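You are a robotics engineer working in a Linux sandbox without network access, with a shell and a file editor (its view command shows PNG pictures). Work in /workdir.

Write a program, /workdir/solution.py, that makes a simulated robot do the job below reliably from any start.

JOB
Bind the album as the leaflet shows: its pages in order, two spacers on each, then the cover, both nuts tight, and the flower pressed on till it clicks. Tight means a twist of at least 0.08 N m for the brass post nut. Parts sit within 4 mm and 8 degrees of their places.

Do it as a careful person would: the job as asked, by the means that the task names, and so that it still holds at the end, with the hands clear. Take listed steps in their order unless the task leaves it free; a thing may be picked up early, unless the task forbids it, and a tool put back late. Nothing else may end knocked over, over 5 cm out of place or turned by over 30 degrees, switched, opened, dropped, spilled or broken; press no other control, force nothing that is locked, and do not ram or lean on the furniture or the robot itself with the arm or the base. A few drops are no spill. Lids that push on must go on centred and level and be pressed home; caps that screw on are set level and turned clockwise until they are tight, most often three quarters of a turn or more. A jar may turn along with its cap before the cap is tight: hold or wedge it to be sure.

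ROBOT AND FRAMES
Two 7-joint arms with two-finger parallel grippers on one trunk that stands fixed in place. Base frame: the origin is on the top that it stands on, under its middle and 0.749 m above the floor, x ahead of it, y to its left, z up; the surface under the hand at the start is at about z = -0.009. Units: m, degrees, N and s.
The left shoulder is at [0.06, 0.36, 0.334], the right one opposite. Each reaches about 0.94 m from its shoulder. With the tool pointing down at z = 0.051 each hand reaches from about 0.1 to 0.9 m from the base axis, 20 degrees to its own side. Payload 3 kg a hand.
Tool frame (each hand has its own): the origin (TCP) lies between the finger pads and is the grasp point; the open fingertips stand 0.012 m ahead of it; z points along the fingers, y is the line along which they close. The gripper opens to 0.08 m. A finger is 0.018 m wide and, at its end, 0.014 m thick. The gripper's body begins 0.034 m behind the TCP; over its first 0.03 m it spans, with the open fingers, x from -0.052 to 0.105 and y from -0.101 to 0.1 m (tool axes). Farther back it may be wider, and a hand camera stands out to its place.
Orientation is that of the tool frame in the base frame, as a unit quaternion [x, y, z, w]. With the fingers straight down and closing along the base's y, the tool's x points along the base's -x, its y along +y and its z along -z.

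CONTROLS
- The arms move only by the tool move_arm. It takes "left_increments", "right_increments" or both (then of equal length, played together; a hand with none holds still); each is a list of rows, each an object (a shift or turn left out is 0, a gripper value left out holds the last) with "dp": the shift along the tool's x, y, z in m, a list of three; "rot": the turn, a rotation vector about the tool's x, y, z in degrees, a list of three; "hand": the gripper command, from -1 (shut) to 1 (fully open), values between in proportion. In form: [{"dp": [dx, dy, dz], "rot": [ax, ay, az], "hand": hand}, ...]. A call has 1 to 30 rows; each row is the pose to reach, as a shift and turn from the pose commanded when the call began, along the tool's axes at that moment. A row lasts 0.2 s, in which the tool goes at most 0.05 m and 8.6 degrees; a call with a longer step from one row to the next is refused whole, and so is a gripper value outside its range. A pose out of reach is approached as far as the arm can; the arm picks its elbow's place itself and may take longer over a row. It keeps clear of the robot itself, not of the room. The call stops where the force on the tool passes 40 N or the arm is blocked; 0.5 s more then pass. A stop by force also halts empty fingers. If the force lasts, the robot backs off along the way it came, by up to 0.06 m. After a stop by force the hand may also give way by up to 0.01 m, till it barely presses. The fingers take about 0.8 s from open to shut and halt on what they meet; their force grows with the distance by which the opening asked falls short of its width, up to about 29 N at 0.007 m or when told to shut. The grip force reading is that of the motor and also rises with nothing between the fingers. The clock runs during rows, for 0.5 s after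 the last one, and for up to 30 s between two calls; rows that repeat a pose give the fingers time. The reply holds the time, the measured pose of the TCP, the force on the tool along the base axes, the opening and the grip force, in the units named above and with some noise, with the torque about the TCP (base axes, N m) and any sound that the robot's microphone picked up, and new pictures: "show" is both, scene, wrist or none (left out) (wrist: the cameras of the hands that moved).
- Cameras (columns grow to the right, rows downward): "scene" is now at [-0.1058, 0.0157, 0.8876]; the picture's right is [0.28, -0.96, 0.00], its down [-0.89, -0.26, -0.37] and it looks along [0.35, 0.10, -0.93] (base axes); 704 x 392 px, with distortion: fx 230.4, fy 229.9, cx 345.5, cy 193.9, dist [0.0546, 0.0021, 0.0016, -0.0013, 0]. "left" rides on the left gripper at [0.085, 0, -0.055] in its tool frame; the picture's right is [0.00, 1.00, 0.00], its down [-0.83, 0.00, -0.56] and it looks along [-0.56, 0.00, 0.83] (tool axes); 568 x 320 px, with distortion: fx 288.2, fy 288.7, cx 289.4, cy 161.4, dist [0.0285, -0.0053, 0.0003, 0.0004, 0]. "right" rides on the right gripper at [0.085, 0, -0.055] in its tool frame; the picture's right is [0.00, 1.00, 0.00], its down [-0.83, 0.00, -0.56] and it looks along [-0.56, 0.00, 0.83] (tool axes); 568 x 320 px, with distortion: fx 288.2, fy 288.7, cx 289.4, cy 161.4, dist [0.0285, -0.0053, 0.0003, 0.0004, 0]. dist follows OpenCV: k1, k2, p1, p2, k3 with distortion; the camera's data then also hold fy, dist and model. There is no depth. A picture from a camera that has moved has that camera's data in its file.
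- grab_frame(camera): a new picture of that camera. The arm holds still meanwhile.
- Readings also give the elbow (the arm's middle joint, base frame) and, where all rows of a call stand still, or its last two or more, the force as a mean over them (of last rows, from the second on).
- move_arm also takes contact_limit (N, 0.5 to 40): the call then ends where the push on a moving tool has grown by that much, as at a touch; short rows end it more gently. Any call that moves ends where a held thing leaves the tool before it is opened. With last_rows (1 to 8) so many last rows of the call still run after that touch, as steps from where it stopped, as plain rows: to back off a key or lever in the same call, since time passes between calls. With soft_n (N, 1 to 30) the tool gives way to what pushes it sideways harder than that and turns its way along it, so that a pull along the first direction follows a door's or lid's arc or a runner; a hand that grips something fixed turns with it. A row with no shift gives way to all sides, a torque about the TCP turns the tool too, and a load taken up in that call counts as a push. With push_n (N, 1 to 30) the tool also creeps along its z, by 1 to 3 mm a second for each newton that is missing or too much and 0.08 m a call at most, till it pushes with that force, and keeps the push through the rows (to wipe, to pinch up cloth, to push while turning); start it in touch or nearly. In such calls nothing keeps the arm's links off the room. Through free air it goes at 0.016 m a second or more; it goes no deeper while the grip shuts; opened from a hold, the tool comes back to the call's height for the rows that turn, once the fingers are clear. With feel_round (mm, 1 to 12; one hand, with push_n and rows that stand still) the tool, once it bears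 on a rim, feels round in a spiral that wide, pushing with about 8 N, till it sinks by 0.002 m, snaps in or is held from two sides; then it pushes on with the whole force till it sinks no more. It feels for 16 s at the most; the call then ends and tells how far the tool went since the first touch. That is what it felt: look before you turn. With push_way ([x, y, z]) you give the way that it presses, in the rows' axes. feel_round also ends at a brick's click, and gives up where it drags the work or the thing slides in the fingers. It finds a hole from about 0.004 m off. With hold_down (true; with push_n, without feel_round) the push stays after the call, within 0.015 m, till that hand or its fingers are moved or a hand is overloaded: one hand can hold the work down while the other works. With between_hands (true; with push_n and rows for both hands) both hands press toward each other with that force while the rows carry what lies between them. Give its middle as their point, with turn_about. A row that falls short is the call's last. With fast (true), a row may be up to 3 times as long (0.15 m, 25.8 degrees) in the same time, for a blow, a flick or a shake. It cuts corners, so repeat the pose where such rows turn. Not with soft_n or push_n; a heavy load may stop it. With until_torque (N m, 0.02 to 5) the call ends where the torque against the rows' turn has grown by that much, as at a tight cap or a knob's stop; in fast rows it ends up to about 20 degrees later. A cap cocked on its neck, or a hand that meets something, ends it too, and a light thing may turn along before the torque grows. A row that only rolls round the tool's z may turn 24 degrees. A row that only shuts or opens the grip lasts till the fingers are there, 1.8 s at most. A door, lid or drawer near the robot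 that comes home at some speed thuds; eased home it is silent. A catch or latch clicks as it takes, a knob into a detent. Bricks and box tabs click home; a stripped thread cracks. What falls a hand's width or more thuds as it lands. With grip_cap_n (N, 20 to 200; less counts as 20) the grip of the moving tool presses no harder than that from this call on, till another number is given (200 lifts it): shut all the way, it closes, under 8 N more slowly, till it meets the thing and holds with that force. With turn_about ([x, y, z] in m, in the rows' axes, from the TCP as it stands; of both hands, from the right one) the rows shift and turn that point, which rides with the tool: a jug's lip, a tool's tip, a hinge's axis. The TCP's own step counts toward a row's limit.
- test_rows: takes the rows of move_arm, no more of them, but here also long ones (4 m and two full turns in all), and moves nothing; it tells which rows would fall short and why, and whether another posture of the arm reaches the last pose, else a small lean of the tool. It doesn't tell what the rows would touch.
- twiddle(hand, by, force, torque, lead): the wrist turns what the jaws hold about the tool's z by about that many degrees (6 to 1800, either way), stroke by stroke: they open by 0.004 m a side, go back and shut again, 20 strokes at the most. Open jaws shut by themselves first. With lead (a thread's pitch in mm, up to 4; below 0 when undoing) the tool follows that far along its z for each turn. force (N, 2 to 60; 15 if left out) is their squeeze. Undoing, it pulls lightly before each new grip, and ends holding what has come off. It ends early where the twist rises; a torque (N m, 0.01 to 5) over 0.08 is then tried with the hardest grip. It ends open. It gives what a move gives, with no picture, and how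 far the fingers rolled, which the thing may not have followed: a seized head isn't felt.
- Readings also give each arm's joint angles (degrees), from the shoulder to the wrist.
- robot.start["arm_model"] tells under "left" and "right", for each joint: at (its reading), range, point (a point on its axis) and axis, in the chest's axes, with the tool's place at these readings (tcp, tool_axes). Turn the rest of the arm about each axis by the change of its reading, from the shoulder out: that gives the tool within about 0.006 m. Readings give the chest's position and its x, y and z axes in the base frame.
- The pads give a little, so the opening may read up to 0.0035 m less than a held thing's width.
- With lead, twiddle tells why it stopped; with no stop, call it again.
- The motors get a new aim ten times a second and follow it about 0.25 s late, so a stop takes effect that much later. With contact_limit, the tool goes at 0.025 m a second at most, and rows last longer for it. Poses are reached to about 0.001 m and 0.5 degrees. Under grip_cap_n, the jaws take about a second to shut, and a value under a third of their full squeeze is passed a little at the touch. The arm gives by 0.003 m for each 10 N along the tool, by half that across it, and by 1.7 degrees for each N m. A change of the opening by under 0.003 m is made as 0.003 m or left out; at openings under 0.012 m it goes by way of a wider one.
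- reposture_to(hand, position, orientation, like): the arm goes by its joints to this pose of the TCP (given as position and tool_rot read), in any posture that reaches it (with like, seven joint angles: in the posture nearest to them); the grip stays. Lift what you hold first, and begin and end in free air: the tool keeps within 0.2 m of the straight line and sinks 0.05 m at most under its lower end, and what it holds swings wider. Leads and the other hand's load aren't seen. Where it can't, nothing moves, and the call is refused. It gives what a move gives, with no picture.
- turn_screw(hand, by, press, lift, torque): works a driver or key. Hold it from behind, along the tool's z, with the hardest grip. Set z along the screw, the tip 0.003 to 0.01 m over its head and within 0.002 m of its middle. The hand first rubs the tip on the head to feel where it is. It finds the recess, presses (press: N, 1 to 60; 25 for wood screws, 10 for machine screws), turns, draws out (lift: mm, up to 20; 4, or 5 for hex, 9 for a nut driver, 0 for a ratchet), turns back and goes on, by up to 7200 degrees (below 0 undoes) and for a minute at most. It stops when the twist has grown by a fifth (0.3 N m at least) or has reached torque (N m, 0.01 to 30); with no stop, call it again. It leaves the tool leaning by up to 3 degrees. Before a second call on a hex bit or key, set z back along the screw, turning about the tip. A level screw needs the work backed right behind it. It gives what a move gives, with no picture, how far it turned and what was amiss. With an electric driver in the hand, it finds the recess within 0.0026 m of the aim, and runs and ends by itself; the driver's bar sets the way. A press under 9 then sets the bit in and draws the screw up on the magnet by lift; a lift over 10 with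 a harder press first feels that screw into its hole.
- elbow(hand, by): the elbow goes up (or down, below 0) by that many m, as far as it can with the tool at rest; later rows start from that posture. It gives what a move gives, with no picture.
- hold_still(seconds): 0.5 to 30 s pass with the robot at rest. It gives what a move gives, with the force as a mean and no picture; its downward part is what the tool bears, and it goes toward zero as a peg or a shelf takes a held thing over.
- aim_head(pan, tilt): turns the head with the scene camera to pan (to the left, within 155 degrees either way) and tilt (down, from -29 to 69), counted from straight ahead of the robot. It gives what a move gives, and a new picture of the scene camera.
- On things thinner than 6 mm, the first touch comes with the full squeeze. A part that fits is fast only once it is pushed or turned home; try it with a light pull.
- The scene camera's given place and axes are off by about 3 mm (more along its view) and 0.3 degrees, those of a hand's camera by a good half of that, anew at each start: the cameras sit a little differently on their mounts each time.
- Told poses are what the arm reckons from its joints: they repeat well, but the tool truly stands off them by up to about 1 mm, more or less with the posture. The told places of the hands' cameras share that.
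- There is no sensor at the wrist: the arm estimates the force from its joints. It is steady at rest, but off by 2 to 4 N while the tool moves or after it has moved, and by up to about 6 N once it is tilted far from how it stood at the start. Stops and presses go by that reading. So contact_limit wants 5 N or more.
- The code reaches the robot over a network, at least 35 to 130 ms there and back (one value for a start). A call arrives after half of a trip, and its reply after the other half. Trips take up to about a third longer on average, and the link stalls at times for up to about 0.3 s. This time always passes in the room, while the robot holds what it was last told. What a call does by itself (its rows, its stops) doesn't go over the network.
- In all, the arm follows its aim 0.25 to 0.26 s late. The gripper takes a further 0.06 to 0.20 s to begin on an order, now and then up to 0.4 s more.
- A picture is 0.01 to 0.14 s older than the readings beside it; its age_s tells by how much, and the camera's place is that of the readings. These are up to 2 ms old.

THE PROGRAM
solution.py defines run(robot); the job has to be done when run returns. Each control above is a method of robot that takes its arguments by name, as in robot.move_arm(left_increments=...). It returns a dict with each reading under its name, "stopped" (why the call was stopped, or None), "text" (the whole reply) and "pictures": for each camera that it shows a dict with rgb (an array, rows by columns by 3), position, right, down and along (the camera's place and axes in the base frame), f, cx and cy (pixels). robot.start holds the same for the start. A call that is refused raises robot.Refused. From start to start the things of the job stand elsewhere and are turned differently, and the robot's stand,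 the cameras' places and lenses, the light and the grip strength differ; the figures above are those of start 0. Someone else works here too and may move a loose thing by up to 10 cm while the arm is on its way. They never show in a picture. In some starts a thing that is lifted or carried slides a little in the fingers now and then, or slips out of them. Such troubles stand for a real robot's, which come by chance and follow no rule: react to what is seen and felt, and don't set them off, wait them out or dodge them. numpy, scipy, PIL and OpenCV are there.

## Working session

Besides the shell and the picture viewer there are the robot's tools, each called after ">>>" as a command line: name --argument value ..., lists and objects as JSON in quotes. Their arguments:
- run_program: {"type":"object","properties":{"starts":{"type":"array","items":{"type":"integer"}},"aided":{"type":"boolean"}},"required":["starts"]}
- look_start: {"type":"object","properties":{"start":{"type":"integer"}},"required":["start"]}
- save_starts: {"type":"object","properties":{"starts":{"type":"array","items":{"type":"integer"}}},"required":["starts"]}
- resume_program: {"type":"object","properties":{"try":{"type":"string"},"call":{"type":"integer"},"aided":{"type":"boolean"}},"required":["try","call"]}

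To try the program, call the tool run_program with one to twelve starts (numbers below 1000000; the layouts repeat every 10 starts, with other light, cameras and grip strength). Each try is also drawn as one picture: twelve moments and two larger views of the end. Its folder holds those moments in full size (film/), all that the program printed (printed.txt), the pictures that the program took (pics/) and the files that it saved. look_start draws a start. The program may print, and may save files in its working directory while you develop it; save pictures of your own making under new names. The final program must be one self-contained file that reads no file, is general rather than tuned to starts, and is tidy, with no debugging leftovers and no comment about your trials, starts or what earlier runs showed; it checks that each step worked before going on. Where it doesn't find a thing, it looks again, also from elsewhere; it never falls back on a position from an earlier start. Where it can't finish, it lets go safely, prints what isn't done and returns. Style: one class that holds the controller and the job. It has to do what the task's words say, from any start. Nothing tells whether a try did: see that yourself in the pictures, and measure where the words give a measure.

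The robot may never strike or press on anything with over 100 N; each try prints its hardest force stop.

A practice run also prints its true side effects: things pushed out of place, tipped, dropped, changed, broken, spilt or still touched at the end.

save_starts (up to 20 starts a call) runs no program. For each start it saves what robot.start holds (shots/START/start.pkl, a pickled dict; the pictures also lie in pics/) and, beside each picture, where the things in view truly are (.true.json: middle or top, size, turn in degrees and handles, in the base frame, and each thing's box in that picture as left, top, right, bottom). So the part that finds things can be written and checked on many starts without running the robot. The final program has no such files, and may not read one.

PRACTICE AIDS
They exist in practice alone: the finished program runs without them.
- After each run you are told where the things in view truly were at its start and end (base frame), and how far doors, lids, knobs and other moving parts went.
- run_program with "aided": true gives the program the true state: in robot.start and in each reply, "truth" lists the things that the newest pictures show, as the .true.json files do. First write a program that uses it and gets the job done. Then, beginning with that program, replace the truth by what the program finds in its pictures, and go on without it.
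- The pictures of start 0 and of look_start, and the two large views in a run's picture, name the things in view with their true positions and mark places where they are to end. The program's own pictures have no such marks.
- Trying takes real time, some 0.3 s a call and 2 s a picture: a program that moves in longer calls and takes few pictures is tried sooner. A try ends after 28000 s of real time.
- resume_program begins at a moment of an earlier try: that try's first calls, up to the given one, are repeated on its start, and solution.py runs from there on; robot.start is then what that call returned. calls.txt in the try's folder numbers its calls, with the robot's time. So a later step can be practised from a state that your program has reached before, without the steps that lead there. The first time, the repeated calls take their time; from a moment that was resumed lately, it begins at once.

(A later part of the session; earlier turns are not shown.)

>>> run_program --starts '[30,31,32,33,34,35,36,37,38,39,46,42]'

```text
start 30: the program ran to its end; ended at 1449 s after 880 calls; force stops 0; side effects: none; picture: runs/015_start30/film.png
truly, at the start (base frame, m): pink album page middle [0.278, 0.577, 0.001], turned 65.0 degrees; brown spacer middle [0.421, -0.13, 0.0], turned -53.0 degrees; yellow album page middle [0.06, 0.2, 0.001], turned -101.0 degrees; green album page middle [0.327, -0.25, 0.001], turned -69.0 degrees; brown spacer middle [0.467, -0.258, 0.0], turned -125.0 degrees; brown spacer middle [0.278, -0.091, 0.0], turned -110.0 degrees; blue album page middle [0.045, 0.534, 0.001], turned -39.0 degrees; brown spacer middle [0.541, -0.113, 0.0], turned 91.0 degrees; brown spacer middle [0.176, -0.023, 0.0], turned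 -68.0 degrees; orange album page middle [0.331, 0.295, 0.001], turned 100.0 degrees; brown spacer middle [0.124, -0.103, 0.0], turned -141.0 degrees; brown spacer middle [0.202, -0.288, 0.0], turned 111.0 degrees; teal front cover middle [0.367, -0.029, 0.002], turned 85.0 degrees; brass post nut middle [0.225, -0.165, 0.002], turned 142.0 degrees; brass post nut middle [0.224, -0.049, 0.002], turned -3.0 degrees; white flower middle [0.246, 0.01, 0.001], turned 154.0 degrees
truly, at the end (base frame, m): pink album page middle [0.256, 0.134, 0.01], turned -84.0 degrees; yellow album page middle [0.257, 0.135, 0.02], turned -83.0 degrees; green album page middle [0.257, 0.135, 0.03], turned -83.0 degrees; blue album page middle [0.257, 0.135, 0.04], turned -82.0 degrees; teal front cover middle [0.255, 0.135, 0.061], turned -83.0 degrees; brass post nut middle [0.224, 0.183, 0.066], turned -178.0 degrees; brass post nut middle [0.275, 0.189, 0.066], turned 24.0 degrees; white flower middle [0.24, 0.093, 0.064], turned 98.0 degrees; white glazed frame middle [0.333, -0.574, 0.002], turned -83.0 degrees; teal shadow case middle [0.361, -0.83, 0.026], turned -84.0 degrees
Trouble with the near spacer on the pink page: the spacer has slid in the finger
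Trouble with the yellow page: the yellow slipped out of the fingers
The album is bound.

start 31: the program ran to its end; ended at 1385 s after 835 calls; force stops 0; side effects: none; picture: runs/015_start31/film.png
truly, at the start (base frame, m): pink album page middle [0.557, 0.224, -0.005], turned 154.0 degrees; brown spacer middle [0.251, 0.052, -0.006], turned -9.0 degrees; yellow album page middle [0.369, 0.123, -0.005], turned -73.0 degrees; brown spacer middle [0.205, -0.224, -0.006], turned 19.0 degrees; green album page middle [0.463, -0.444, -0.005], turned 105.0 degrees; brown spacer middle [0.445, -0.11, -0.006], turned 9.0 degrees; brown spacer middle [0.493, -0.331, -0.006], turned -4.0 degrees; blue album page middle [0.283, 0.328, -0.005], turned -62.0 degrees; brown spacer middle [0.278, -0.198, -0.006], turned -152.0 degrees; brown spacer middle [0.368, -0.482, -0.006], turned -176.0 degrees; orange album page middle [0.2, -0.021, -0.005], turned -2.0 degrees; brown spacer middle [0.37, -0.162, -0.006], turned -33.0 degrees; teal front cover middle [0.37, -0.267, -0.004], turned -116.0 degrees; brass post nut middle [0.242, -0.31, -0.004], turned 106.0 degrees; brass post nut middle [0.165, -0.1, -0.004], turned -136.0 degrees; white flower middle [0.272, -0.464, -0.005], turned -106.0 degrees
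truly, at the end (base frame, m): pink album page middle [0.344, -0.066, 0.004], turned -93.0 degrees; brown spacer middle [0.32, -0.012, 0.035], turned 148.0 degrees; yellow album page middle [0.343, -0.066, 0.014], turned -93.0 degrees; green album page middle [0.342, -0.066, 0.024], turned -94.0 degrees; blue album page middle [0.344, -0.065, 0.034], turned -93.0 degrees; orange album page middle [0.343, -0.065, 0.044], turned -93.0 degrees; teal front cover middle [0.342, -0.066, 0.055], turned -94.0 degrees; brass post nut middle [0.32, -0.012, 0.06], turned 147.0 degrees; brass post nut middle [0.372, -0.016, 0.06], turned -98.0 degrees; white flower middle [0.319, -0.104, 0.057], turned -94.0 degrees; brass corner cap middle [0.275, -0.621, -0.004], turned -94.0 degrees; brass corner cap middle [0.33, -0.625, -0.004], turned -94.0 degrees; white glazed frame middle [0.295, -0.777, -0.004], turned -93.0 degrees; brass corner cap middle [0.385, -0.628, -0.004], turned -94.0 degrees
The album is bound.

start 32: the program ran to its end; ended at 376 s after 223 calls; force stops 0; side effects: none; picture: runs/015_start32/film.png
truly, at the start (base frame, m): pink album page middle [0.419, 0.423, -0.004], turned -133.0 degrees; yellow album page middle [0.252, 0.336, -0.004], turned 9.0 degrees; green album page middle [0.351, -0.273, -0.004], turned 141.0 degrees; blue album page middle [0.256, 0.47, -0.004], turned 90.0 degrees; orange album page middle [0.11, 0.179, -0.004], turned -126.0 degrees; teal front cover middle [0.372, -0.012, -0.003], turned -83.0 degrees; brass post nut middle [0.338, -0.129, -0.003], turned 97.0 degrees; brass post nut middle [0.222, -0.208, -0.003], turned 45.0 degrees; white flower middle [0.225, -0.267, -0.004],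 turned -166.0 degrees; album leaflet middle [0.565, 0.097, 0.124], turned -87.0 degrees; teal back board middle [0.318, 0.17, 0.028], turned -89.0 degrees
truly, at the end (base frame, m): pink album page middle [0.319, 0.17, 0.005], turned -88.0 degrees; brown spacer middle [0.5, 0.37, -0.005], turned 137.0 degrees; brown spacer middle [0.427, -0.118, -0.005], turned -143.0 degrees; yellow album page middle [0.306, 0.373, -0.003], turned 10.0 degrees; brown spacer middle [0.292, 0.22, 0.006], turned -56.0 degrees; green album page middle [0.351, -0.273, -0.004], turned 141.0 degrees; brown spacer middle [0.134, 0.038, -0.005], turned -64.0 degrees; blue album page middle [0.256, 0.47, -0.004], turned 90.0 degrees; brown spacer middle [0.166, 0.077, -0.005], turned -111.0 degrees; brown spacer middle [0.226, -0.028, -0.005], turned -66.0 degrees; orange album page middle [0.11, 0.179, -0.004], turned -126.0 degrees; brown spacer middle [0.073, -0.014, -0.005], turned -35.0 degrees; teal front cover middle [0.372, -0.012, -0.003], turned -83.0 degrees; brass post nut middle [0.338, -0.129, -0.003], turned 97.0 degrees; brass post nut middle [0.222, -0.208, -0.003], turned 45.0 degrees; white flower middle [0.225, -0.267, -0.004], turned -166.0 degrees
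Trouble with the pink page: the pink slipped out of the fingers
Trouble with the yellow page: it found no way there; nothing moved
Trouble with the yellow page: it found no way there; nothing moved
Trouble with the yellow page: it found no way there; nothing moved
Trouble with the yellow page: it found no way there; nothing moved
Trouble with the yellow page: it found no way there; nothing moved
Trouble with the yellow page: there is no free place for the yellow
Trouble with clearing the hands: there is no free place for the yellow
Trouble with clearing the hands: there is no free place for the yellow
Trouble with clearing the hands: there is no free place for the yellow
Trouble with clearing the hands: there is no free place for the yellow
Trouble with clearing the hands: there is no free place for the yellow
Trouble with clearing the hands: there is no free place for the yellow
Not done: the yellow page, the far spacer on the yellow page, the near spacer on

start 33: the program ran to its end; ended at 1029 s after 594 calls; force stops 0; side effects: none; picture: runs/015_start33/film.png
truly, at the start (base frame, m): pink album page middle [0.495, 0.648, 0.004], turned 13.0 degrees; brown spacer middle [0.381, 0.362, 0.003], turned -61.0 degrees; brown spacer middle [0.148, 0.255, 0.003], turned 115.0 degrees; yellow album page middle [0.239, 0.438, 0.004], turned 19.0 degrees; brown spacer middle [0.233, 0.138, 0.003], turned 118.0 degrees; brown spacer middle [0.091, 0.117, 0.003], turned 53.0 degrees; green album page middle [0.401, -0.19, 0.004], turned 13.0 degrees; brown spacer middle [0.199, 0.313, 0.003], turned 134.0 degrees; brown spacer middle [0.259, -0.106, 0.003], turned -160.0 degrees; blue album page middle [0.303, 0.666, 0.004], turned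 18.0 degrees; brown spacer middle [0.193, 0.248, 0.003], turned -106.0 degrees; brown spacer middle [0.294, -0.13, 0.003], turned 29.0 degrees; orange album page middle [0.445, 0.448, 0.004], turned -93.0 degrees; brown spacer middle [0.227, -0.062, 0.003], turned 66.0 degrees; brown spacer middle [0.438, 0.163, 0.003], turned -104.0 degrees; teal front cover middle [0.354, 0.063, 0.004], turned 61.0 degrees
truly, at the end (base frame, m): pink album page middle [0.341, 0.247, 0.013], turned -96.0 degrees; brown spacer middle [0.321, 0.302, 0.041], turned 149.0 degrees; brown spacer middle [0.148, 0.255, 0.003], turned 115.0 degrees; yellow album page middle [0.342, 0.248, 0.026], turned -96.0 degrees; brown spacer middle [0.091, 0.117, 0.003], turned 53.0 degrees; green album page middle [0.401, -0.19, 0.004], turned 13.0 degrees; brown spacer middle [0.199, 0.313, 0.003], turned 134.0 degrees; brown spacer middle [0.321, 0.302, 0.033], turned 83.0 degrees; blue album page middle [0.303, 0.666, 0.004], turned 18.0 degrees; brown spacer middle [0.193, 0.248, 0.003], turned -106.0 degrees; brown spacer middle [0.373, 0.297, 0.025], turned 91.0 degrees; orange album page middle [0.445, 0.448, 0.004], turned -93.0 degrees; brown spacer middle [0.321, 0.303, 0.014], turned -50.0 degrees; teal front cover middle [0.354, 0.063, 0.004], turned 61.0 degrees; brass post nut middle [0.209, -0.126, 0.004], turned 34.0 degrees; brass post nut middle [0.257, -0.171, 0.004], turned 96.0 degrees
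Trouble with the near spacer on the pink page: it is not in its place
Trouble with the near spacer on the yellow page: it is not in its place
Trouble with the near spacer on the yellow page: it is not in its place
Trouble with the near spacer on the yellow page: the spacer is no longer where i
Trouble with the near spacer on the yellow page: the spacer is no longer where i
Trouble with the near spacer on the yellow page: the spacer is no longer where i
Trouble with the near spacer on the yellow page: the spacer is no longer where i
Not done: the near spacer on the yellow page, the green page, the far spacer on

start 34: the program ran to its end; ended at 752 s after 436 calls; force stops 0; side effects: none; picture: runs/015_start34/film.png
truly, at the start (base frame, m): pink album page middle [0.521, 0.648, 0.002], turned -137.0 degrees; green album page middle [0.537, -0.149, 0.002], turned 161.0 degrees; orange album page middle [0.341, 0.494, 0.002], turned -88.0 degrees; teal front cover middle [0.392, 0.031, 0.003], turned -81.0 degrees; brass post nut middle [0.136, -0.179, 0.003], turned 79.0 degrees; brass post nut middle [0.184, 0.302, 0.003], turned 5.0 degrees; white flower middle [0.34, -0.249, 0.002], turned 49.0 degrees; album leaflet middle [0.612, 0.297, 0.13], turned -87.0 degrees; teal back board middle [0.351, 0.243, 0.034], turned -90.0 degrees
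truly, at the end (base frame, m): pink album page middle [0.35, 0.242, 0.011], turned -90.0 degrees; yellow album page middle [0.201, 0.418, 0.002], turned -133.0 degrees; green album page middle [0.537, -0.149, 0.002], turned 161.0 degrees; orange album page middle [0.341, 0.494, 0.002], turned -88.0 degrees; teal front cover middle [0.392, 0.031, 0.003], turned -81.0 degrees; brass post nut middle [0.136, -0.179, 0.003], turned 79.0 degrees; brass post nut middle [0.184, 0.302, 0.003], turned 5.0 degrees; white flower middle [0.34, -0.249, 0.002], turned 49.0 degrees; teal shadow case middle [0.353, -0.727, 0.027], turned -90.0 degrees; white glazed frame middle [0.353, -0.469, 0.003], turned -89.0 degrees
Trouble with the yellow page: the yellow is no longer where it was
Trouble with the yellow page: the yellow is no longer where it was
Trouble with the yellow page: the yellow is no longer where it was
Trouble with the yellow page: the yellow is no longer where it was
Trouble with the yellow page: the yellow is no longer where it was
Trouble with the yellow page: the yellow is no longer where it was
Not done: the yellow page, the far spacer on the yellow page, the near spacer on

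start 35: the program ran to its end; ended at 1529 s after 903 calls; force stops 0; side effects: none; picture: runs/015_start35/film.png
truly, at the start (base frame, m): pink album page middle [0.451, 0.349, -0.004], turned 75.0 degrees; brown spacer middle [0.127, -0.195, -0.005], turned -159.0 degrees; brown spacer middle [0.461, -0.023, -0.005], turned 10.0 degrees; yellow album page middle [0.284, 0.134, -0.004], turned -85.0 degrees; brown spacer middle [0.1, -0.035, -0.005], turned 95.0 degrees; brown spacer middle [0.318, -0.302, -0.005], turned 142.0 degrees; green album page middle [0.434, -0.38, -0.004], turned 105.0 degrees; brown spacer middle [0.325, -0.409, -0.005], turned 6.0 degrees; blue album page middle [0.261, 0.414, -0.004], turned 33.0 degrees; brown spacer middle [0.178, -0.206, -0.005], turned 160.0 degrees; brown spacer middle [0.211, -0.109, -0.005], turned 148.0 degrees; orange album page middle [0.419, 0.132, -0.004], turned -92.0 degrees; brown spacer middle [0.435, -0.202, -0.005], turned -30.0 degrees; brown spacer middle [0.299, -0.174, -0.005], turned -77.0 degrees; teal front cover middle [0.203, -0.01, -0.004], turned 1.0 degrees; brass post nut middle [0.373, -0.277, -0.004], turned 84.0 degrees
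truly, at the end (base frame, m): pink album page middle [0.348, -0.046, 0.005], turned -90.0 degrees; yellow album page middle [0.348, -0.046, 0.015], turned -91.0 degrees; green album page middle [0.348, -0.046, 0.025], turned -90.0 degrees; blue album page middle [0.347, -0.046, 0.035], turned -90.0 degrees; orange album page middle [0.348, -0.046, 0.045], turned -90.0 degrees; teal front cover middle [0.346, -0.046, 0.056], turned -91.0 degrees; brass post nut middle [0.373, 0.005, 0.061], turned 125.0 degrees; brass post nut middle [0.321, 0.006, 0.061], turned 166.0 degrees; white flower middle [0.326, -0.086, 0.058], turned 150.0 degrees; oak ink caddy middle [0.246, 0.699, 0.002], turned -91.0 degrees; yellow ink refill middle [0.124, 0.699, 0.021], turned -91.0 degrees; blue ink refill middle [0.123, 0.635, 0.021], turned -86.0 degrees; pink ink refill middle [0.124, 0.763, 0.021], turned -96.0 degrees; brass corner cap middle [0.312, -0.604, -0.004], turned -91.0 degrees; white glazed frame middle [0.34, -0.759, -0.003], turned -90.0 degrees; brass corner cap middle [0.367, -0.605, -0.004], turned -91.0 degrees
Trouble with the yellow page: the yellow is no longer where it was
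Trouble with the near nut: the nut is no longer where it was
Trouble with the near nut: it is not down on the cover
The album is bound.

start 36: the program ran to its end; ended at 1574 s after 1051 calls; force stops 0; side effects: none; picture: runs/015_start36/film.png
truly, at the start (base frame, m): pink album page middle [0.414, 0.601, 0.004], turned -153.0 degrees; brown spacer middle [0.384, 0.331, 0.003], turned -46.0 degrees; yellow album page middle [0.194, 0.456, 0.004], turned -107.0 degrees; brown spacer middle [0.295, 0.293, 0.003], turned -97.0 degrees; brown spacer middle [0.344, 0.124, 0.003], turned -153.0 degrees; green album page middle [0.421, -0.052, 0.004], turned 177.0 degrees; brown spacer middle [0.345, 0.296, 0.003], turned 135.0 degrees; brown spacer middle [0.303, 0.527, 0.003], turned -56.0 degrees; blue album page middle [0.277, 0.776, 0.004], turned -113.0 degrees; brown spacer middle [0.299, 0.093, 0.003], turned -163.0 degrees; brown spacer middle [0.447, 0.43, 0.003], turned 45.0 degrees; orange album page middle [0.207, 0.606, 0.004], turned 3.0 degrees; brown spacer middle [0.231, 0.323, 0.003], turned -29.0 degrees; brown spacer middle [0.262, 0.199, 0.003], turned 20.0 degrees; teal front cover middle [0.429, 0.228, 0.005], turned -87.0 degrees; brass post nut middle [0.162, 0.004, 0.005], turned 67.0 degrees
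truly, at the end (base frame, m): pink album page middle [0.367, 0.434, 0.013], turned -92.0 degrees; brown spacer middle [0.137, 0.28, 0.003], turned -66.0 degrees; yellow album page middle [0.368, 0.434, 0.023], turned -91.0 degrees; green album page middle [0.368, 0.434, 0.033], turned -91.0 degrees; blue album page middle [0.368, 0.434, 0.044], turned -91.0 degrees; orange album page middle [0.368, 0.434, 0.054], turned -91.0 degrees; teal front cover middle [0.429, 0.228, 0.005], turned -87.0 degrees; brass post nut middle [0.162, 0.004, 0.005], turned 67.0 degrees; brass post nut middle [0.561, 0.127, 0.005], turned 37.0 degrees; white flower middle [0.392, 0.094, 0.004], turned 15.0 degrees; long white divider middle [0.23, -0.783, 0.013], turned -92.0 degrees; short pink divider middle [0.264, -0.784, 0.013], turned -92.0 degrees; divider holder middle [0.281, -0.784, 0.005], turned -92.0 degrees; teal shadow case middle [0.341, -0.536, 0.029], turned -92.0 degrees
Trouble with the pink page: the pink is no longer where it was
Trouble with the yellow page: the yellow is no longer where it was
Trouble with the far spacer on the orange page: the fingers did not get the spac
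Trouble with the far spacer on the orange page: the fingers did not get the spac
Trouble with the far spacer on the orange page: the fingers did not get the spac
Trouble with the far spacer on the orange page: the fingers did not get the spac
Trouble with the far spacer on the orange page: the fingers did not get the spac
Trouble with the far spacer on the orange page: the fingers did not get the spac
Not done: the far spacer on the orange page, the near spacer on the orange page,

start 37: the program ran to its end; ended at 804 s after 445 calls; force stops 0; side effects: none; picture: runs/015_start37/film.png
truly, at the start (base frame, m): pink album page middle [0.447, 0.544, -0.002], turned -55.0 degrees; brown spacer middle [0.077, 0.191, -0.003], turned -122.0 degrees; yellow album page middle [0.24, 0.325, -0.002], turned -170.0 degrees; brown spacer middle [0.298, -0.14, -0.003], turned 153.0 degrees; green album page middle [0.412, -0.256, -0.002], turned -158.0 degrees; brown spacer middle [0.109, -0.064, -0.003], turned -154.0 degrees; brown spacer middle [0.201, -0.068, -0.003], turned -108.0 degrees; brown spacer middle [0.088, -0.187, -0.003], turned 95.0 degrees; orange album page middle [0.185, 0.151, -0.002], turned 105.0 degrees; brown spacer middle [0.13, -0.021, -0.003], turned 25.0 degrees; brown spacer middle [0.298, -0.234, -0.003], turned -7.0 degrees; teal front cover middle [0.371, -0.011, -0.002], turned -95.0 degrees; brass post nut middle [0.274, -0.039, -0.002], turned -18.0 degrees; brass post nut middle [0.255, -0.101, -0.002], turned -100.0 degrees; white flower middle [0.182, 0.047, -0.003], turned 36.0 degrees; album leaflet middle [0.591, 0.193, 0.125], turned -84.0 degrees
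truly, at the end (base frame, m): pink album page middle [0.326, 0.149, 0.007], turned -87.0 degrees; brown spacer middle [0.077, 0.191, -0.003], turned -122.0 degrees; yellow album page middle [0.24, 0.325, -0.002], turned -170.0 degrees; green album page middle [0.412, -0.256, -0.002], turned -158.0 degrees; brown spacer middle [0.109, -0.064, -0.003], turned -154.0 degrees; blue album page middle [0.162, 0.476, -0.002], turned 18.0 degrees; brown spacer middle [0.201, -0.068, -0.003], turned -108.0 degrees; brown spacer middle [0.088, -0.187, -0.003], turned 95.0 degrees; orange album page middle [0.185, 0.151, -0.002], turned 105.0 degrees; brown spacer middle [0.13, -0.021, -0.003], turned 25.0 degrees; brown spacer middle [0.298, -0.234, -0.003], turned -7.0 degrees; teal front cover middle [0.371, -0.011, -0.002], turned -95.0 degrees; brass post nut middle [0.274, -0.039, -0.002], turned -18.0 degrees; brass post nut middle [0.255, -0.101, -0.002], turned -100.0 degrees; white flower middle [0.182, 0.047, -0.003], turned 36.0 degrees; white glazed frame middle [0.367, -0.562, -0.001], turned -86.0 degrees
Trouble with the near spacer on the pink page: the fingers did not get the space
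Trouble with the yellow page: the yellow is no longer where it was
Trouble with the yellow page: the yellow is no longer where it was
Trouble with the yellow page: the yellow is no longer where it was
Trouble with the yellow page: the yellow is no longer where it was
Trouble with the yellow page: the yellow is no longer where it was
Trouble with the yellow page: the yellow is no longer where it was
Not done: the yellow page, the far spacer on the yellow page, the near spacer on

start 38: the program ran to its end; ended at 2018 s after 1288 calls; force stops 0; side effects: none; picture: runs/015_start38/film.png
truly, at the start (base frame, m): pink album page middle [0.482, 0.176, 0.002], turned 55.0 degrees; brown spacer middle [0.206, -0.283, 0.001], turned -86.0 degrees; yellow album page middle [0.072, -0.156, 0.002], turned 3.0 degrees; brown spacer middle [0.454, -0.084, 0.001], turned -22.0 degrees; brown spacer middle [0.482, -0.16, 0.001], turned -119.0 degrees; green album page middle [0.383, -0.48, 0.002], turned 155.0 degrees; brown spacer middle [0.211, -0.241, 0.001], turned -176.0 degrees; blue album page middle [0.259, 0.082, 0.002], turned 1.0 degrees; brown spacer middle [0.242, -0.38, 0.001], turned 147.0 degrees; orange album page middle [0.279, 0.288, 0.002], turned 153.0 degrees; brown spacer middle [0.23, -0.199, 0.001], turned -166.0 degrees; brown spacer middle [0.49, -0.209, 0.001], turned 86.0 degrees; teal front cover middle [0.36, -0.328, 0.002], turned -9.0 degrees; brass post nut middle [0.273, -0.556, 0.002], turned -175.0 degrees; white flower middle [0.393, -0.624, 0.001], turned -59.0 degrees; album leaflet middle [0.615, -0.165, 0.129], turned -88.0 degrees
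truly, at the end (base frame, m): pink album page middle [0.343, -0.153, 0.011], turned -88.0 degrees; yellow album page middle [0.343, -0.153, 0.021], turned -88.0 degrees; green album page middle [0.343, -0.153, 0.031], turned -88.0 degrees; blue album page middle [0.343, -0.153, 0.041], turned -88.0 degrees; orange album page middle [0.344, -0.153, 0.051], turned -88.0 degrees; teal front cover middle [0.344, -0.153, 0.062], turned -88.0 degrees; brass post nut middle [0.367, -0.1, 0.067], turned -57.0 degrees; brass post nut middle [0.158, -0.401, 0.002], turned -71.0 degrees; white flower middle [0.393, -0.624, 0.001], turned -59.0 degrees; ink caddy leaflet middle [0.417, 0.821, 0.129], turned -88.0 degrees; brass corner cap middle [0.277, -0.713, 0.002], turned -88.0 degrees; oak ink caddy middle [0.208, 0.589, 0.008], turned -88.0 degrees; brass corner cap middle [0.332, -0.711, 0.002], turned -88.0 degrees; pink ink refill middle [0.084, 0.648, 0.027], turned -93.0 degrees; yellow ink refill middle [0.087, 0.584, 0.027], turned -88.0 degrees; brass corner cap middle [0.387, -0.709, 0.002], turned -88.0 degrees
Trouble with the near spacer on the green page: the spacer has slid in the finge
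Trouble with the far spacer on the blue page: the spacer has slid in the fingers
Trouble with the orange page: the orange is no longer where it was
Trouble with the orange page: the orange is no longer where it was
Trouble with the orange page: the orange is no longer where it was
Trouble with the orange page: the orange is no longer where it was
Trouble with the near nut: the fingers did not get the nut
Trouble with the near nut: the fingers did not get the nut
Trouble with the near nut: the fingers did not get the nut
Trouble with the near nut: the fingers did not get the nut
Trouble with the near nut: the fingers did not get the nut
Trouble with the near nut: the fingers did not get the nut
Not done: the near nut, the flower

start 39: the program ran to its end; ended at 1964 s after 1161 calls; force stops 1, the hardest at 40 N; side effects: none; picture: runs/015_start39/film.png
truly, at the start (base frame, m): pink album page middle [0.487, 0.185, -0.004], turned -21.0 degrees; brown spacer middle [0.252, 0.048, -0.005], turned 8.0 degrees; yellow album page middle [0.13, -0.061, -0.004], turned 1.0 degrees; brown spacer middle [0.178, -0.228, -0.005], turned 123.0 degrees; brown spacer middle [0.231, -0.298, -0.005], turned 153.0 degrees; green album page middle [0.549, -0.513, -0.004], turned 72.0 degrees; brown spacer middle [0.311, -0.29, -0.005], turned 136.0 degrees; brown spacer middle [0.363, -0.519, -0.005], turned 175.0 degrees; blue album page middle [0.199, 0.121, -0.004], turned -169.0 degrees; orange album page middle [0.368, 0.017, -0.004], turned 73.0 degrees; brown spacer middle [0.231, -0.11, -0.005], turned -74.0 degrees; teal front cover middle [0.392, -0.357, -0.004], turned -88.0 degrees; brass post nut middle [0.276, -0.351, -0.004],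 turned 29.0 degrees; brass post nut middle [0.505, -0.379, -0.004], turned -111.0 degrees; album leaflet middle [0.567, -0.116, 0.123], turned -89.0 degrees; brass corner cap middle [0.384, -0.731, -0.004], turned -86.0 degrees
truly, at the end (base frame, m): pink album page middle [0.323, -0.176, 0.005], turned -87.0 degrees; yellow album page middle [0.323, -0.176, 0.015], turned -86.0 degrees; green album page middle [0.323, -0.176, 0.025], turned -86.0 degrees; blue album page middle [0.323, -0.176, 0.035], turned -86.0 degrees; orange album page middle [0.324, -0.176, 0.045], turned -86.0 degrees; teal front cover middle [0.324, -0.176, 0.056], turned -85.0 degrees; brass post nut middle [0.293, -0.126, 0.061], turned 174.0 degrees; brass post nut middle [0.345, -0.123, 0.061], turned -80.0 degrees; white flower middle [0.307, -0.217, 0.058], turned -87.0 degrees; ink caddy leaflet middle [0.367, 0.799, 0.123], turned -86.0 degrees; brass corner cap middle [0.274, -0.738, -0.004], turned -86.0 degrees; brass corner cap middle [0.329, -0.735, -0.004], turned -86.0 degrees; brass corner cap middle [0.384, -0.731, -0.004], turned -86.0 degrees; brass corner cap middle [0.439, -0.727, -0.004], turned -86.0 degrees
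Trouble with the near spacer on the pink page: the spacer slipped out of the fin
Trouble with the near nut: the nut is no longer where it was
Trouble with the near nut: the nut is no longer where it was
Trouble with the near nut: the nut is no longer where it was
Trouble with the flower: the flower slipped out of the fingers
Trouble with the flower: the flower is no longer where it was
The album is bound.

start 46: the program ran to its end; ended at 634 s after 337 calls; force stops 0; side effects: none; picture: runs/015_start46/film.png
truly, at the start (base frame, m): pink album page middle [0.414, 0.601, -0.005], turned -153.0 degrees; brown spacer middle [0.384, 0.331, -0.006], turned -46.0 degrees; brown spacer middle [0.295, 0.293, -0.006], turned -97.0 degrees; green album page middle [0.421, -0.052, -0.005], turned 177.0 degrees; brown spacer middle [0.345, 0.296, -0.006], turned 135.0 degrees; brown spacer middle [0.303, 0.527, -0.006], turned -56.0 degrees; blue album page middle [0.277, 0.776, -0.005], turned -113.0 degrees; brown spacer middle [0.447, 0.43, -0.006], turned 45.0 degrees; orange album page middle [0.207, 0.606, -0.005], turned 3.0 degrees; teal front cover middle [0.429, 0.228, -0.004], turned -87.0 degrees; brass post nut middle [0.162, 0.004, -0.004], turned 67.0 degrees; brass post nut middle [0.561, 0.127, -0.004], turned 37.0 degrees; white flower middle [0.392, 0.094, -0.005], turned 15.0 degrees; teal back board middle [0.366, 0.434, 0.027], turned -92.0 degrees; album leaflet middle [0.601, 0.463, 0.123], turned -92.0 degrees
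truly, at the end (base frame, m): yellow album page middle [0.194, 0.456, -0.005], turned -107.0 degrees; green album page middle [0.421, -0.052, -0.005], turned 177.0 degrees; brown spacer middle [0.303, 0.527, -0.006], turned -56.0 degrees; teal front cover middle [0.429, 0.228, -0.004], turned -87.0 degrees; brass post nut middle [0.162, 0.004, -0.004], turned 67.0 degrees; brass post nut middle [0.561, 0.127, -0.004], turned 37.0 degrees; white flower middle [0.392, 0.094, -0.005], turned 15.0 degrees; long white divider middle [0.23, -0.783, 0.004], turned -92.0 degrees; short pink divider middle [0.264, -0.784, 0.004], turned -92.0 degrees; divider holder middle [0.281, -0.784, -0.004], turned -92.0 degrees; teal shadow case middle [0.341, -0.536, 0.02], turned -92.0 degrees
Trouble with the pink page: the pink slipped out of the fingers
Trouble with the pink page: the spacer is no longer where it was
Trouble with the pink page: the spacer is no longer where it was
Trouble with the pink page: the spacer is no longer where it was
Trouble with the pink page: the fingers met something above the spacer
Trouble with the pink page: the fingers met something above the spacer
Not done: the pink page, the far spacer on the pink page, the near spacer on the

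start 42: the program ran to its end; ended at 976 s after 571 calls; force stops 0; side effects: none; picture: runs/015_start42/film.png
truly, at the start (base frame, m): pink album page middle [0.419, 0.423, -0.004], turned -133.0 degrees; brown spacer middle [0.43, 0.162, -0.005], turned -176.0 degrees; yellow album page middle [0.252, 0.336, -0.004], turned 9.0 degrees; brown spacer middle [0.279, 0.036, -0.005], turned 86.0 degrees; brown spacer middle [0.246, -0.062, -0.005], turned 82.0 degrees; green album page middle [0.351, -0.273, -0.004], turned 141.0 degrees; brown spacer middle [0.134, 0.038, -0.005], turned -64.0 degrees; brown spacer middle [0.258, -0.157, -0.005], turned 113.0 degrees; blue album page middle [0.256, 0.47, -0.004], turned 90.0 degrees; brown spacer middle [0.166, 0.077, -0.005], turned -111.0 degrees; brown spacer middle [0.226, -0.028, -0.005], turned -66.0 degrees; orange album page middle [0.11, 0.179, -0.004], turned -126.0 degrees; teal front cover middle [0.372, -0.012, -0.004], turned -83.0 degrees; brass post nut middle [0.338, -0.129, -0.004], turned 97.0 degrees; brass post nut middle [0.222, -0.208, -0.004], turned 45.0 degrees; white flower middle [0.225, -0.267, -0.005], turned -166.0 degrees
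truly, at the end (base frame, m): pink album page middle [0.319, 0.17, 0.005], turned -89.0 degrees; yellow album page middle [0.318, 0.171, 0.019], turned -89.0 degrees; green album page middle [0.351, -0.273, -0.004], turned 141.0 degrees; brown spacer middle [0.134, 0.038, -0.005], turned -64.0 degrees; brown spacer middle [0.258, -0.157, -0.005], turned 113.0 degrees; blue album page middle [0.256, 0.47, -0.004], turned 90.0 degrees; brown spacer middle [0.166, 0.077, -0.005], turned -111.0 degrees; orange album page middle [0.11, 0.179, -0.004], turned -126.0 degrees; teal front cover middle [0.372, -0.012, -0.004], turned -83.0 degrees; brass post nut middle [0.338, -0.129, -0.004], turned 97.0 degrees; brass post nut middle [0.222, -0.208, -0.004], turned 45.0 degrees; white flower middle [0.225, -0.267, -0.005], turned -166.0 degrees; teal shadow case middle [0.343, -0.8, 0.021], turned -89.0 degrees; white glazed frame middle [0.337, -0.542, -0.003], turned -88.0 degrees
Trouble with the near spacer on the pink page: it is not in its place
Trouble with the near spacer on the yellow page: it is not in its place
Trouble with the near spacer on the yellow page: the spacer is no longer where i
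Trouble with the near spacer on the yellow page: the fingers met something above
Trouble with the near spacer on the yellow page: the spacer is no longer where i
Trouble with the near spacer on the yellow page: the spacer is no longer where i
Trouble with the near spacer on the yellow page: the fingers met something above
Not done: the near spacer on the yellow page, the green page, the far spacer on
```

```bash
cd /workdir; wc -l src/*.py; cat src/a_head.py src/b_kit.py
```

```text
   13 src/a_head.py
  154 src/b_kit.py
  319 src/c_vis.py
  142 src/d_arm.py
   29 src/e_hold.py
  655 src/f_job.py
 1312 total
"""Binds the post album: five pages with two spacers on each, the cover, two nuts and the flower.

Lengths are in metres and angles in degrees. The pose of a thing is (x, y, z, yaw, pitch, roll) of
the middle of its underside in the base frame.
"""
import heapq
import itertools
from types import SimpleNamespace

import cv2
import numpy as np
from scipy.spatial.transform import Rotation

# ---------------------------------------------------------------------------- the album kit

PAGES = ('pink', 'yellow', 'green', 'blue', 'orange')  # in the leaflet's order
SHEETS = PAGES + ('cover',)
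SMALL_PARTS = ('spacer', 'nut', 'flower')
SIZE = {**{page: (0.126, 0.086, 0.0022) for page in PAGES},
        'cover': (0.13, 0.09, 0.003), 'board': (0.13, 0.09, 0.003),
        'spacer': (0.016, 0.016, 0.008), 'nut': (0.022, 0.022, 0.011), 'flower': (0.0276, 0.0276, 0.009)}
LAYER = SIZE['pink'][2] + SIZE['spacer'][2]

# Places on a sheet or the board, from its middle; rectangles are (x0, x1, y0, y1).
HOLES = np.array([(-0.052, 0.026, 0), (-0.052, -0.026, 0)])
STUD = np.array([0.041, -0.021, 0])
PHOTO = (-0.032, 0.027, -0.0091, 0.0357)
CAPTION = (-0.029, 0.023, -0.035, -0.0165)
CHIP = (0.033, 0.055, -0.011, 0.011)
LABEL = (-0.008, 0.044, 0.011, 0.029)
HANDLE_HEIGHT = 0.008  # of a page's wooden chip and of the cover's label
HOLE_RADIUS, PIN_RADIUS, PETAL_RADIUS, HEART_RADIUS = 0.00325, 0.0024, 0.0047, 0.0042
CHAMFER = 0.001  # at the tips of the posts and the stud
STUD_HEIGHT = 0.004
BOARD_FACE, POST_TOP = 0.009, 0.0695  # above the table
COVER_FACE = BOARD_FACE + len(PAGES) * LAYER + SIZE['cover'][2]
FULL_PILE = COVER_FACE + HANDLE_HEIGHT
JIG = (0.154, 0.134, 0.016)
LEAFLET = (0.42, 0.193, 0.265)
LEAFLET_RUN = 0.153  # how far the top of its face stands behind the foot

# Redness and yellowness, counted from those of pale wood.
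WOOD = np.array([0.13, 0.24], np.float32)
COLOURS = {'pink': (0.38, -0.32), 'yellow': (0.12, 0.66), 'green': (-0.72, 0.5), 'blue': (-0.45, -0.87),
           'orange': (0.62, 0.33), 'cover': (-0.8, -0.21), 'board': (-0.83, -0.21)}


def binding_steps():
    """The leaflet's steps: a name, the kind of part, and its place counted from the table under the board."""
    height = BOARD_FACE
    for page in PAGES:
        yield f'the {page} page', page, up(height)
        for hole, post in zip(HOLES, ('far', 'near')):
            yield f'the {post} spacer on the {page} page', 'spacer', hole + up(height + SIZE[page][2])
        height += LAYER
    yield 'the cover', 'cover', up(height)
    for hole, post in zip(HOLES, ('far', 'near')):
        yield f'the {post} nut', 'nut', hole + up(COVER_FACE)
    yield 'the flower', 'flower', STUD + up(COVER_FACE)


# ---------------------------------------------------------------------------- geometry

def rot_z(angle):
    c, s = np.cos(np.radians(angle)), np.sin(np.radians(angle))
    o = np.zeros_like(c)
    return np.stack([c, -s, o, s, c, o, o, o, o + 1], -1).reshape(np.shape(c) + (3, 3))


def rot_y(angle):
    c, s = np.cos(np.radians(angle)), np.sin(np.radians(angle))
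    o = np.zeros_like(c)
    return np.stack([c, o, s, o, o + 1, o, -s, o, c], -1).reshape(np.shape(c) + (3, 3))


def wrap(angle, period=360):
    return (angle + period / 2) % period - period / 2


def heading(vector):
    return np.degrees(np.arctan2(vector[1], vector[0]))


def length(vectors):
    return np.linalg.norm(vectors, axis=-1)


def up(height):
    return np.array([0, 0, height], float)


def level(point, yaw=0.0):
    return np.r_[point, yaw, 0.0, 0.0]


def raised(pose, height):
    return pose + level(up(height))


def turned(pose, angle):
    return pose + level(up(0), angle)


def axes_of(pose):
    return Rotation.from_euler('ZYX', pose[..., 3:], degrees=True).as_matrix()


def on(pose, points):
    """Where points of a thing are when it has this pose."""
    return pose[:3] + np.asarray(points) @ axes_of(pose).T


def shifted(pose, point):
    """The pose of a point of a thing."""
    return np.r_[on(pose, point), pose[3:]]


def block(pose, size, rounding=0.0):
    """A solid that stands on the pose: a box, or with rounding an upright cylinder."""
    half = np.array(size, float) / 2
    return on(pose, up(half[2])), axes_of(pose), half - (rounding, rounding, 0), rounding


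def distance_to(blocks, points):
    """From each point to the nearest of the solids; 0 inside of one."""
    nearest = np.full(np.shape(points)[:-1], np.inf)
    for middle, axes, half, rounding in blocks:
        out = np.maximum(np.abs((points - middle) @ axes) - half, 0)
        nearest = np.minimum(nearest, np.hypot(np.maximum(length(out[..., :2]) - rounding, 0), out[..., 2]))
    return nearest


def blocks_of(kind, pose):
    if kind in SMALL_PARTS:
        return [block(pose, SIZE[kind], SIZE[kind][0] / 2)]
    size = (0.052, 0.018, HANDLE_HEIGHT) if kind == 'cover' else (0.027, 0.027, HANDLE_HEIGHT)
    return [block(pose, SIZE[kind]), block(shifted(pose, handle_of(kind)), size)]


def handle_of(kind):
    """The foot of what the fingers take, in the thing's own frame."""
    if kind in SMALL_PARTS:
        return np.zeros(3)
    x0, x1, y0, y1 = LABEL if kind == 'cover' else CHIP
    return np.array([(x0 + x1) / 2, (y0 + y1) / 2, SIZE[kind][2]])


def underside(kind):
    """Points spread over the underside of a thing."""
    long, wide, _ = SIZE[kind]
    return np.array(list(itertools.product(np.linspace(-long / 2, long / 2, 2 + int(long / 0.02)),
                                           np.linspace(-wide / 2, wide / 2, 2 + int(wide / 0.02)), [0])))


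def surroundings(board, leaflet):
    """Solids for the leaflet, for all that is behind it and for the workplaces to either side."""
    wide, deep, high = LEAFLET
    slope = np.degrees(np.arctan2(LEAFLET_RUN, high))
    face = shifted(leaflet, (0, -deep / 2 - 0.002, 0)) + (0, 0, 0, 90, slope, 0)
    solids = [block(shifted(face, (deep / 2, 0, 0)), (deep, wide, np.hypot(high, LEAFLET_RUN))),
              block(shifted(leaflet, (0, deep / 2 + 0.12, 0)), (3, 0.2, 1.2))]
    for side in (-1, 1):
        solids += [block(shifted(board, (side * 1.13, 0, 0)), (1, 2, 0.07)),
                   block(shifted(board, (side * 1.2, 0.48, 0)), (1, 1, 0.28))]
    return solids
```

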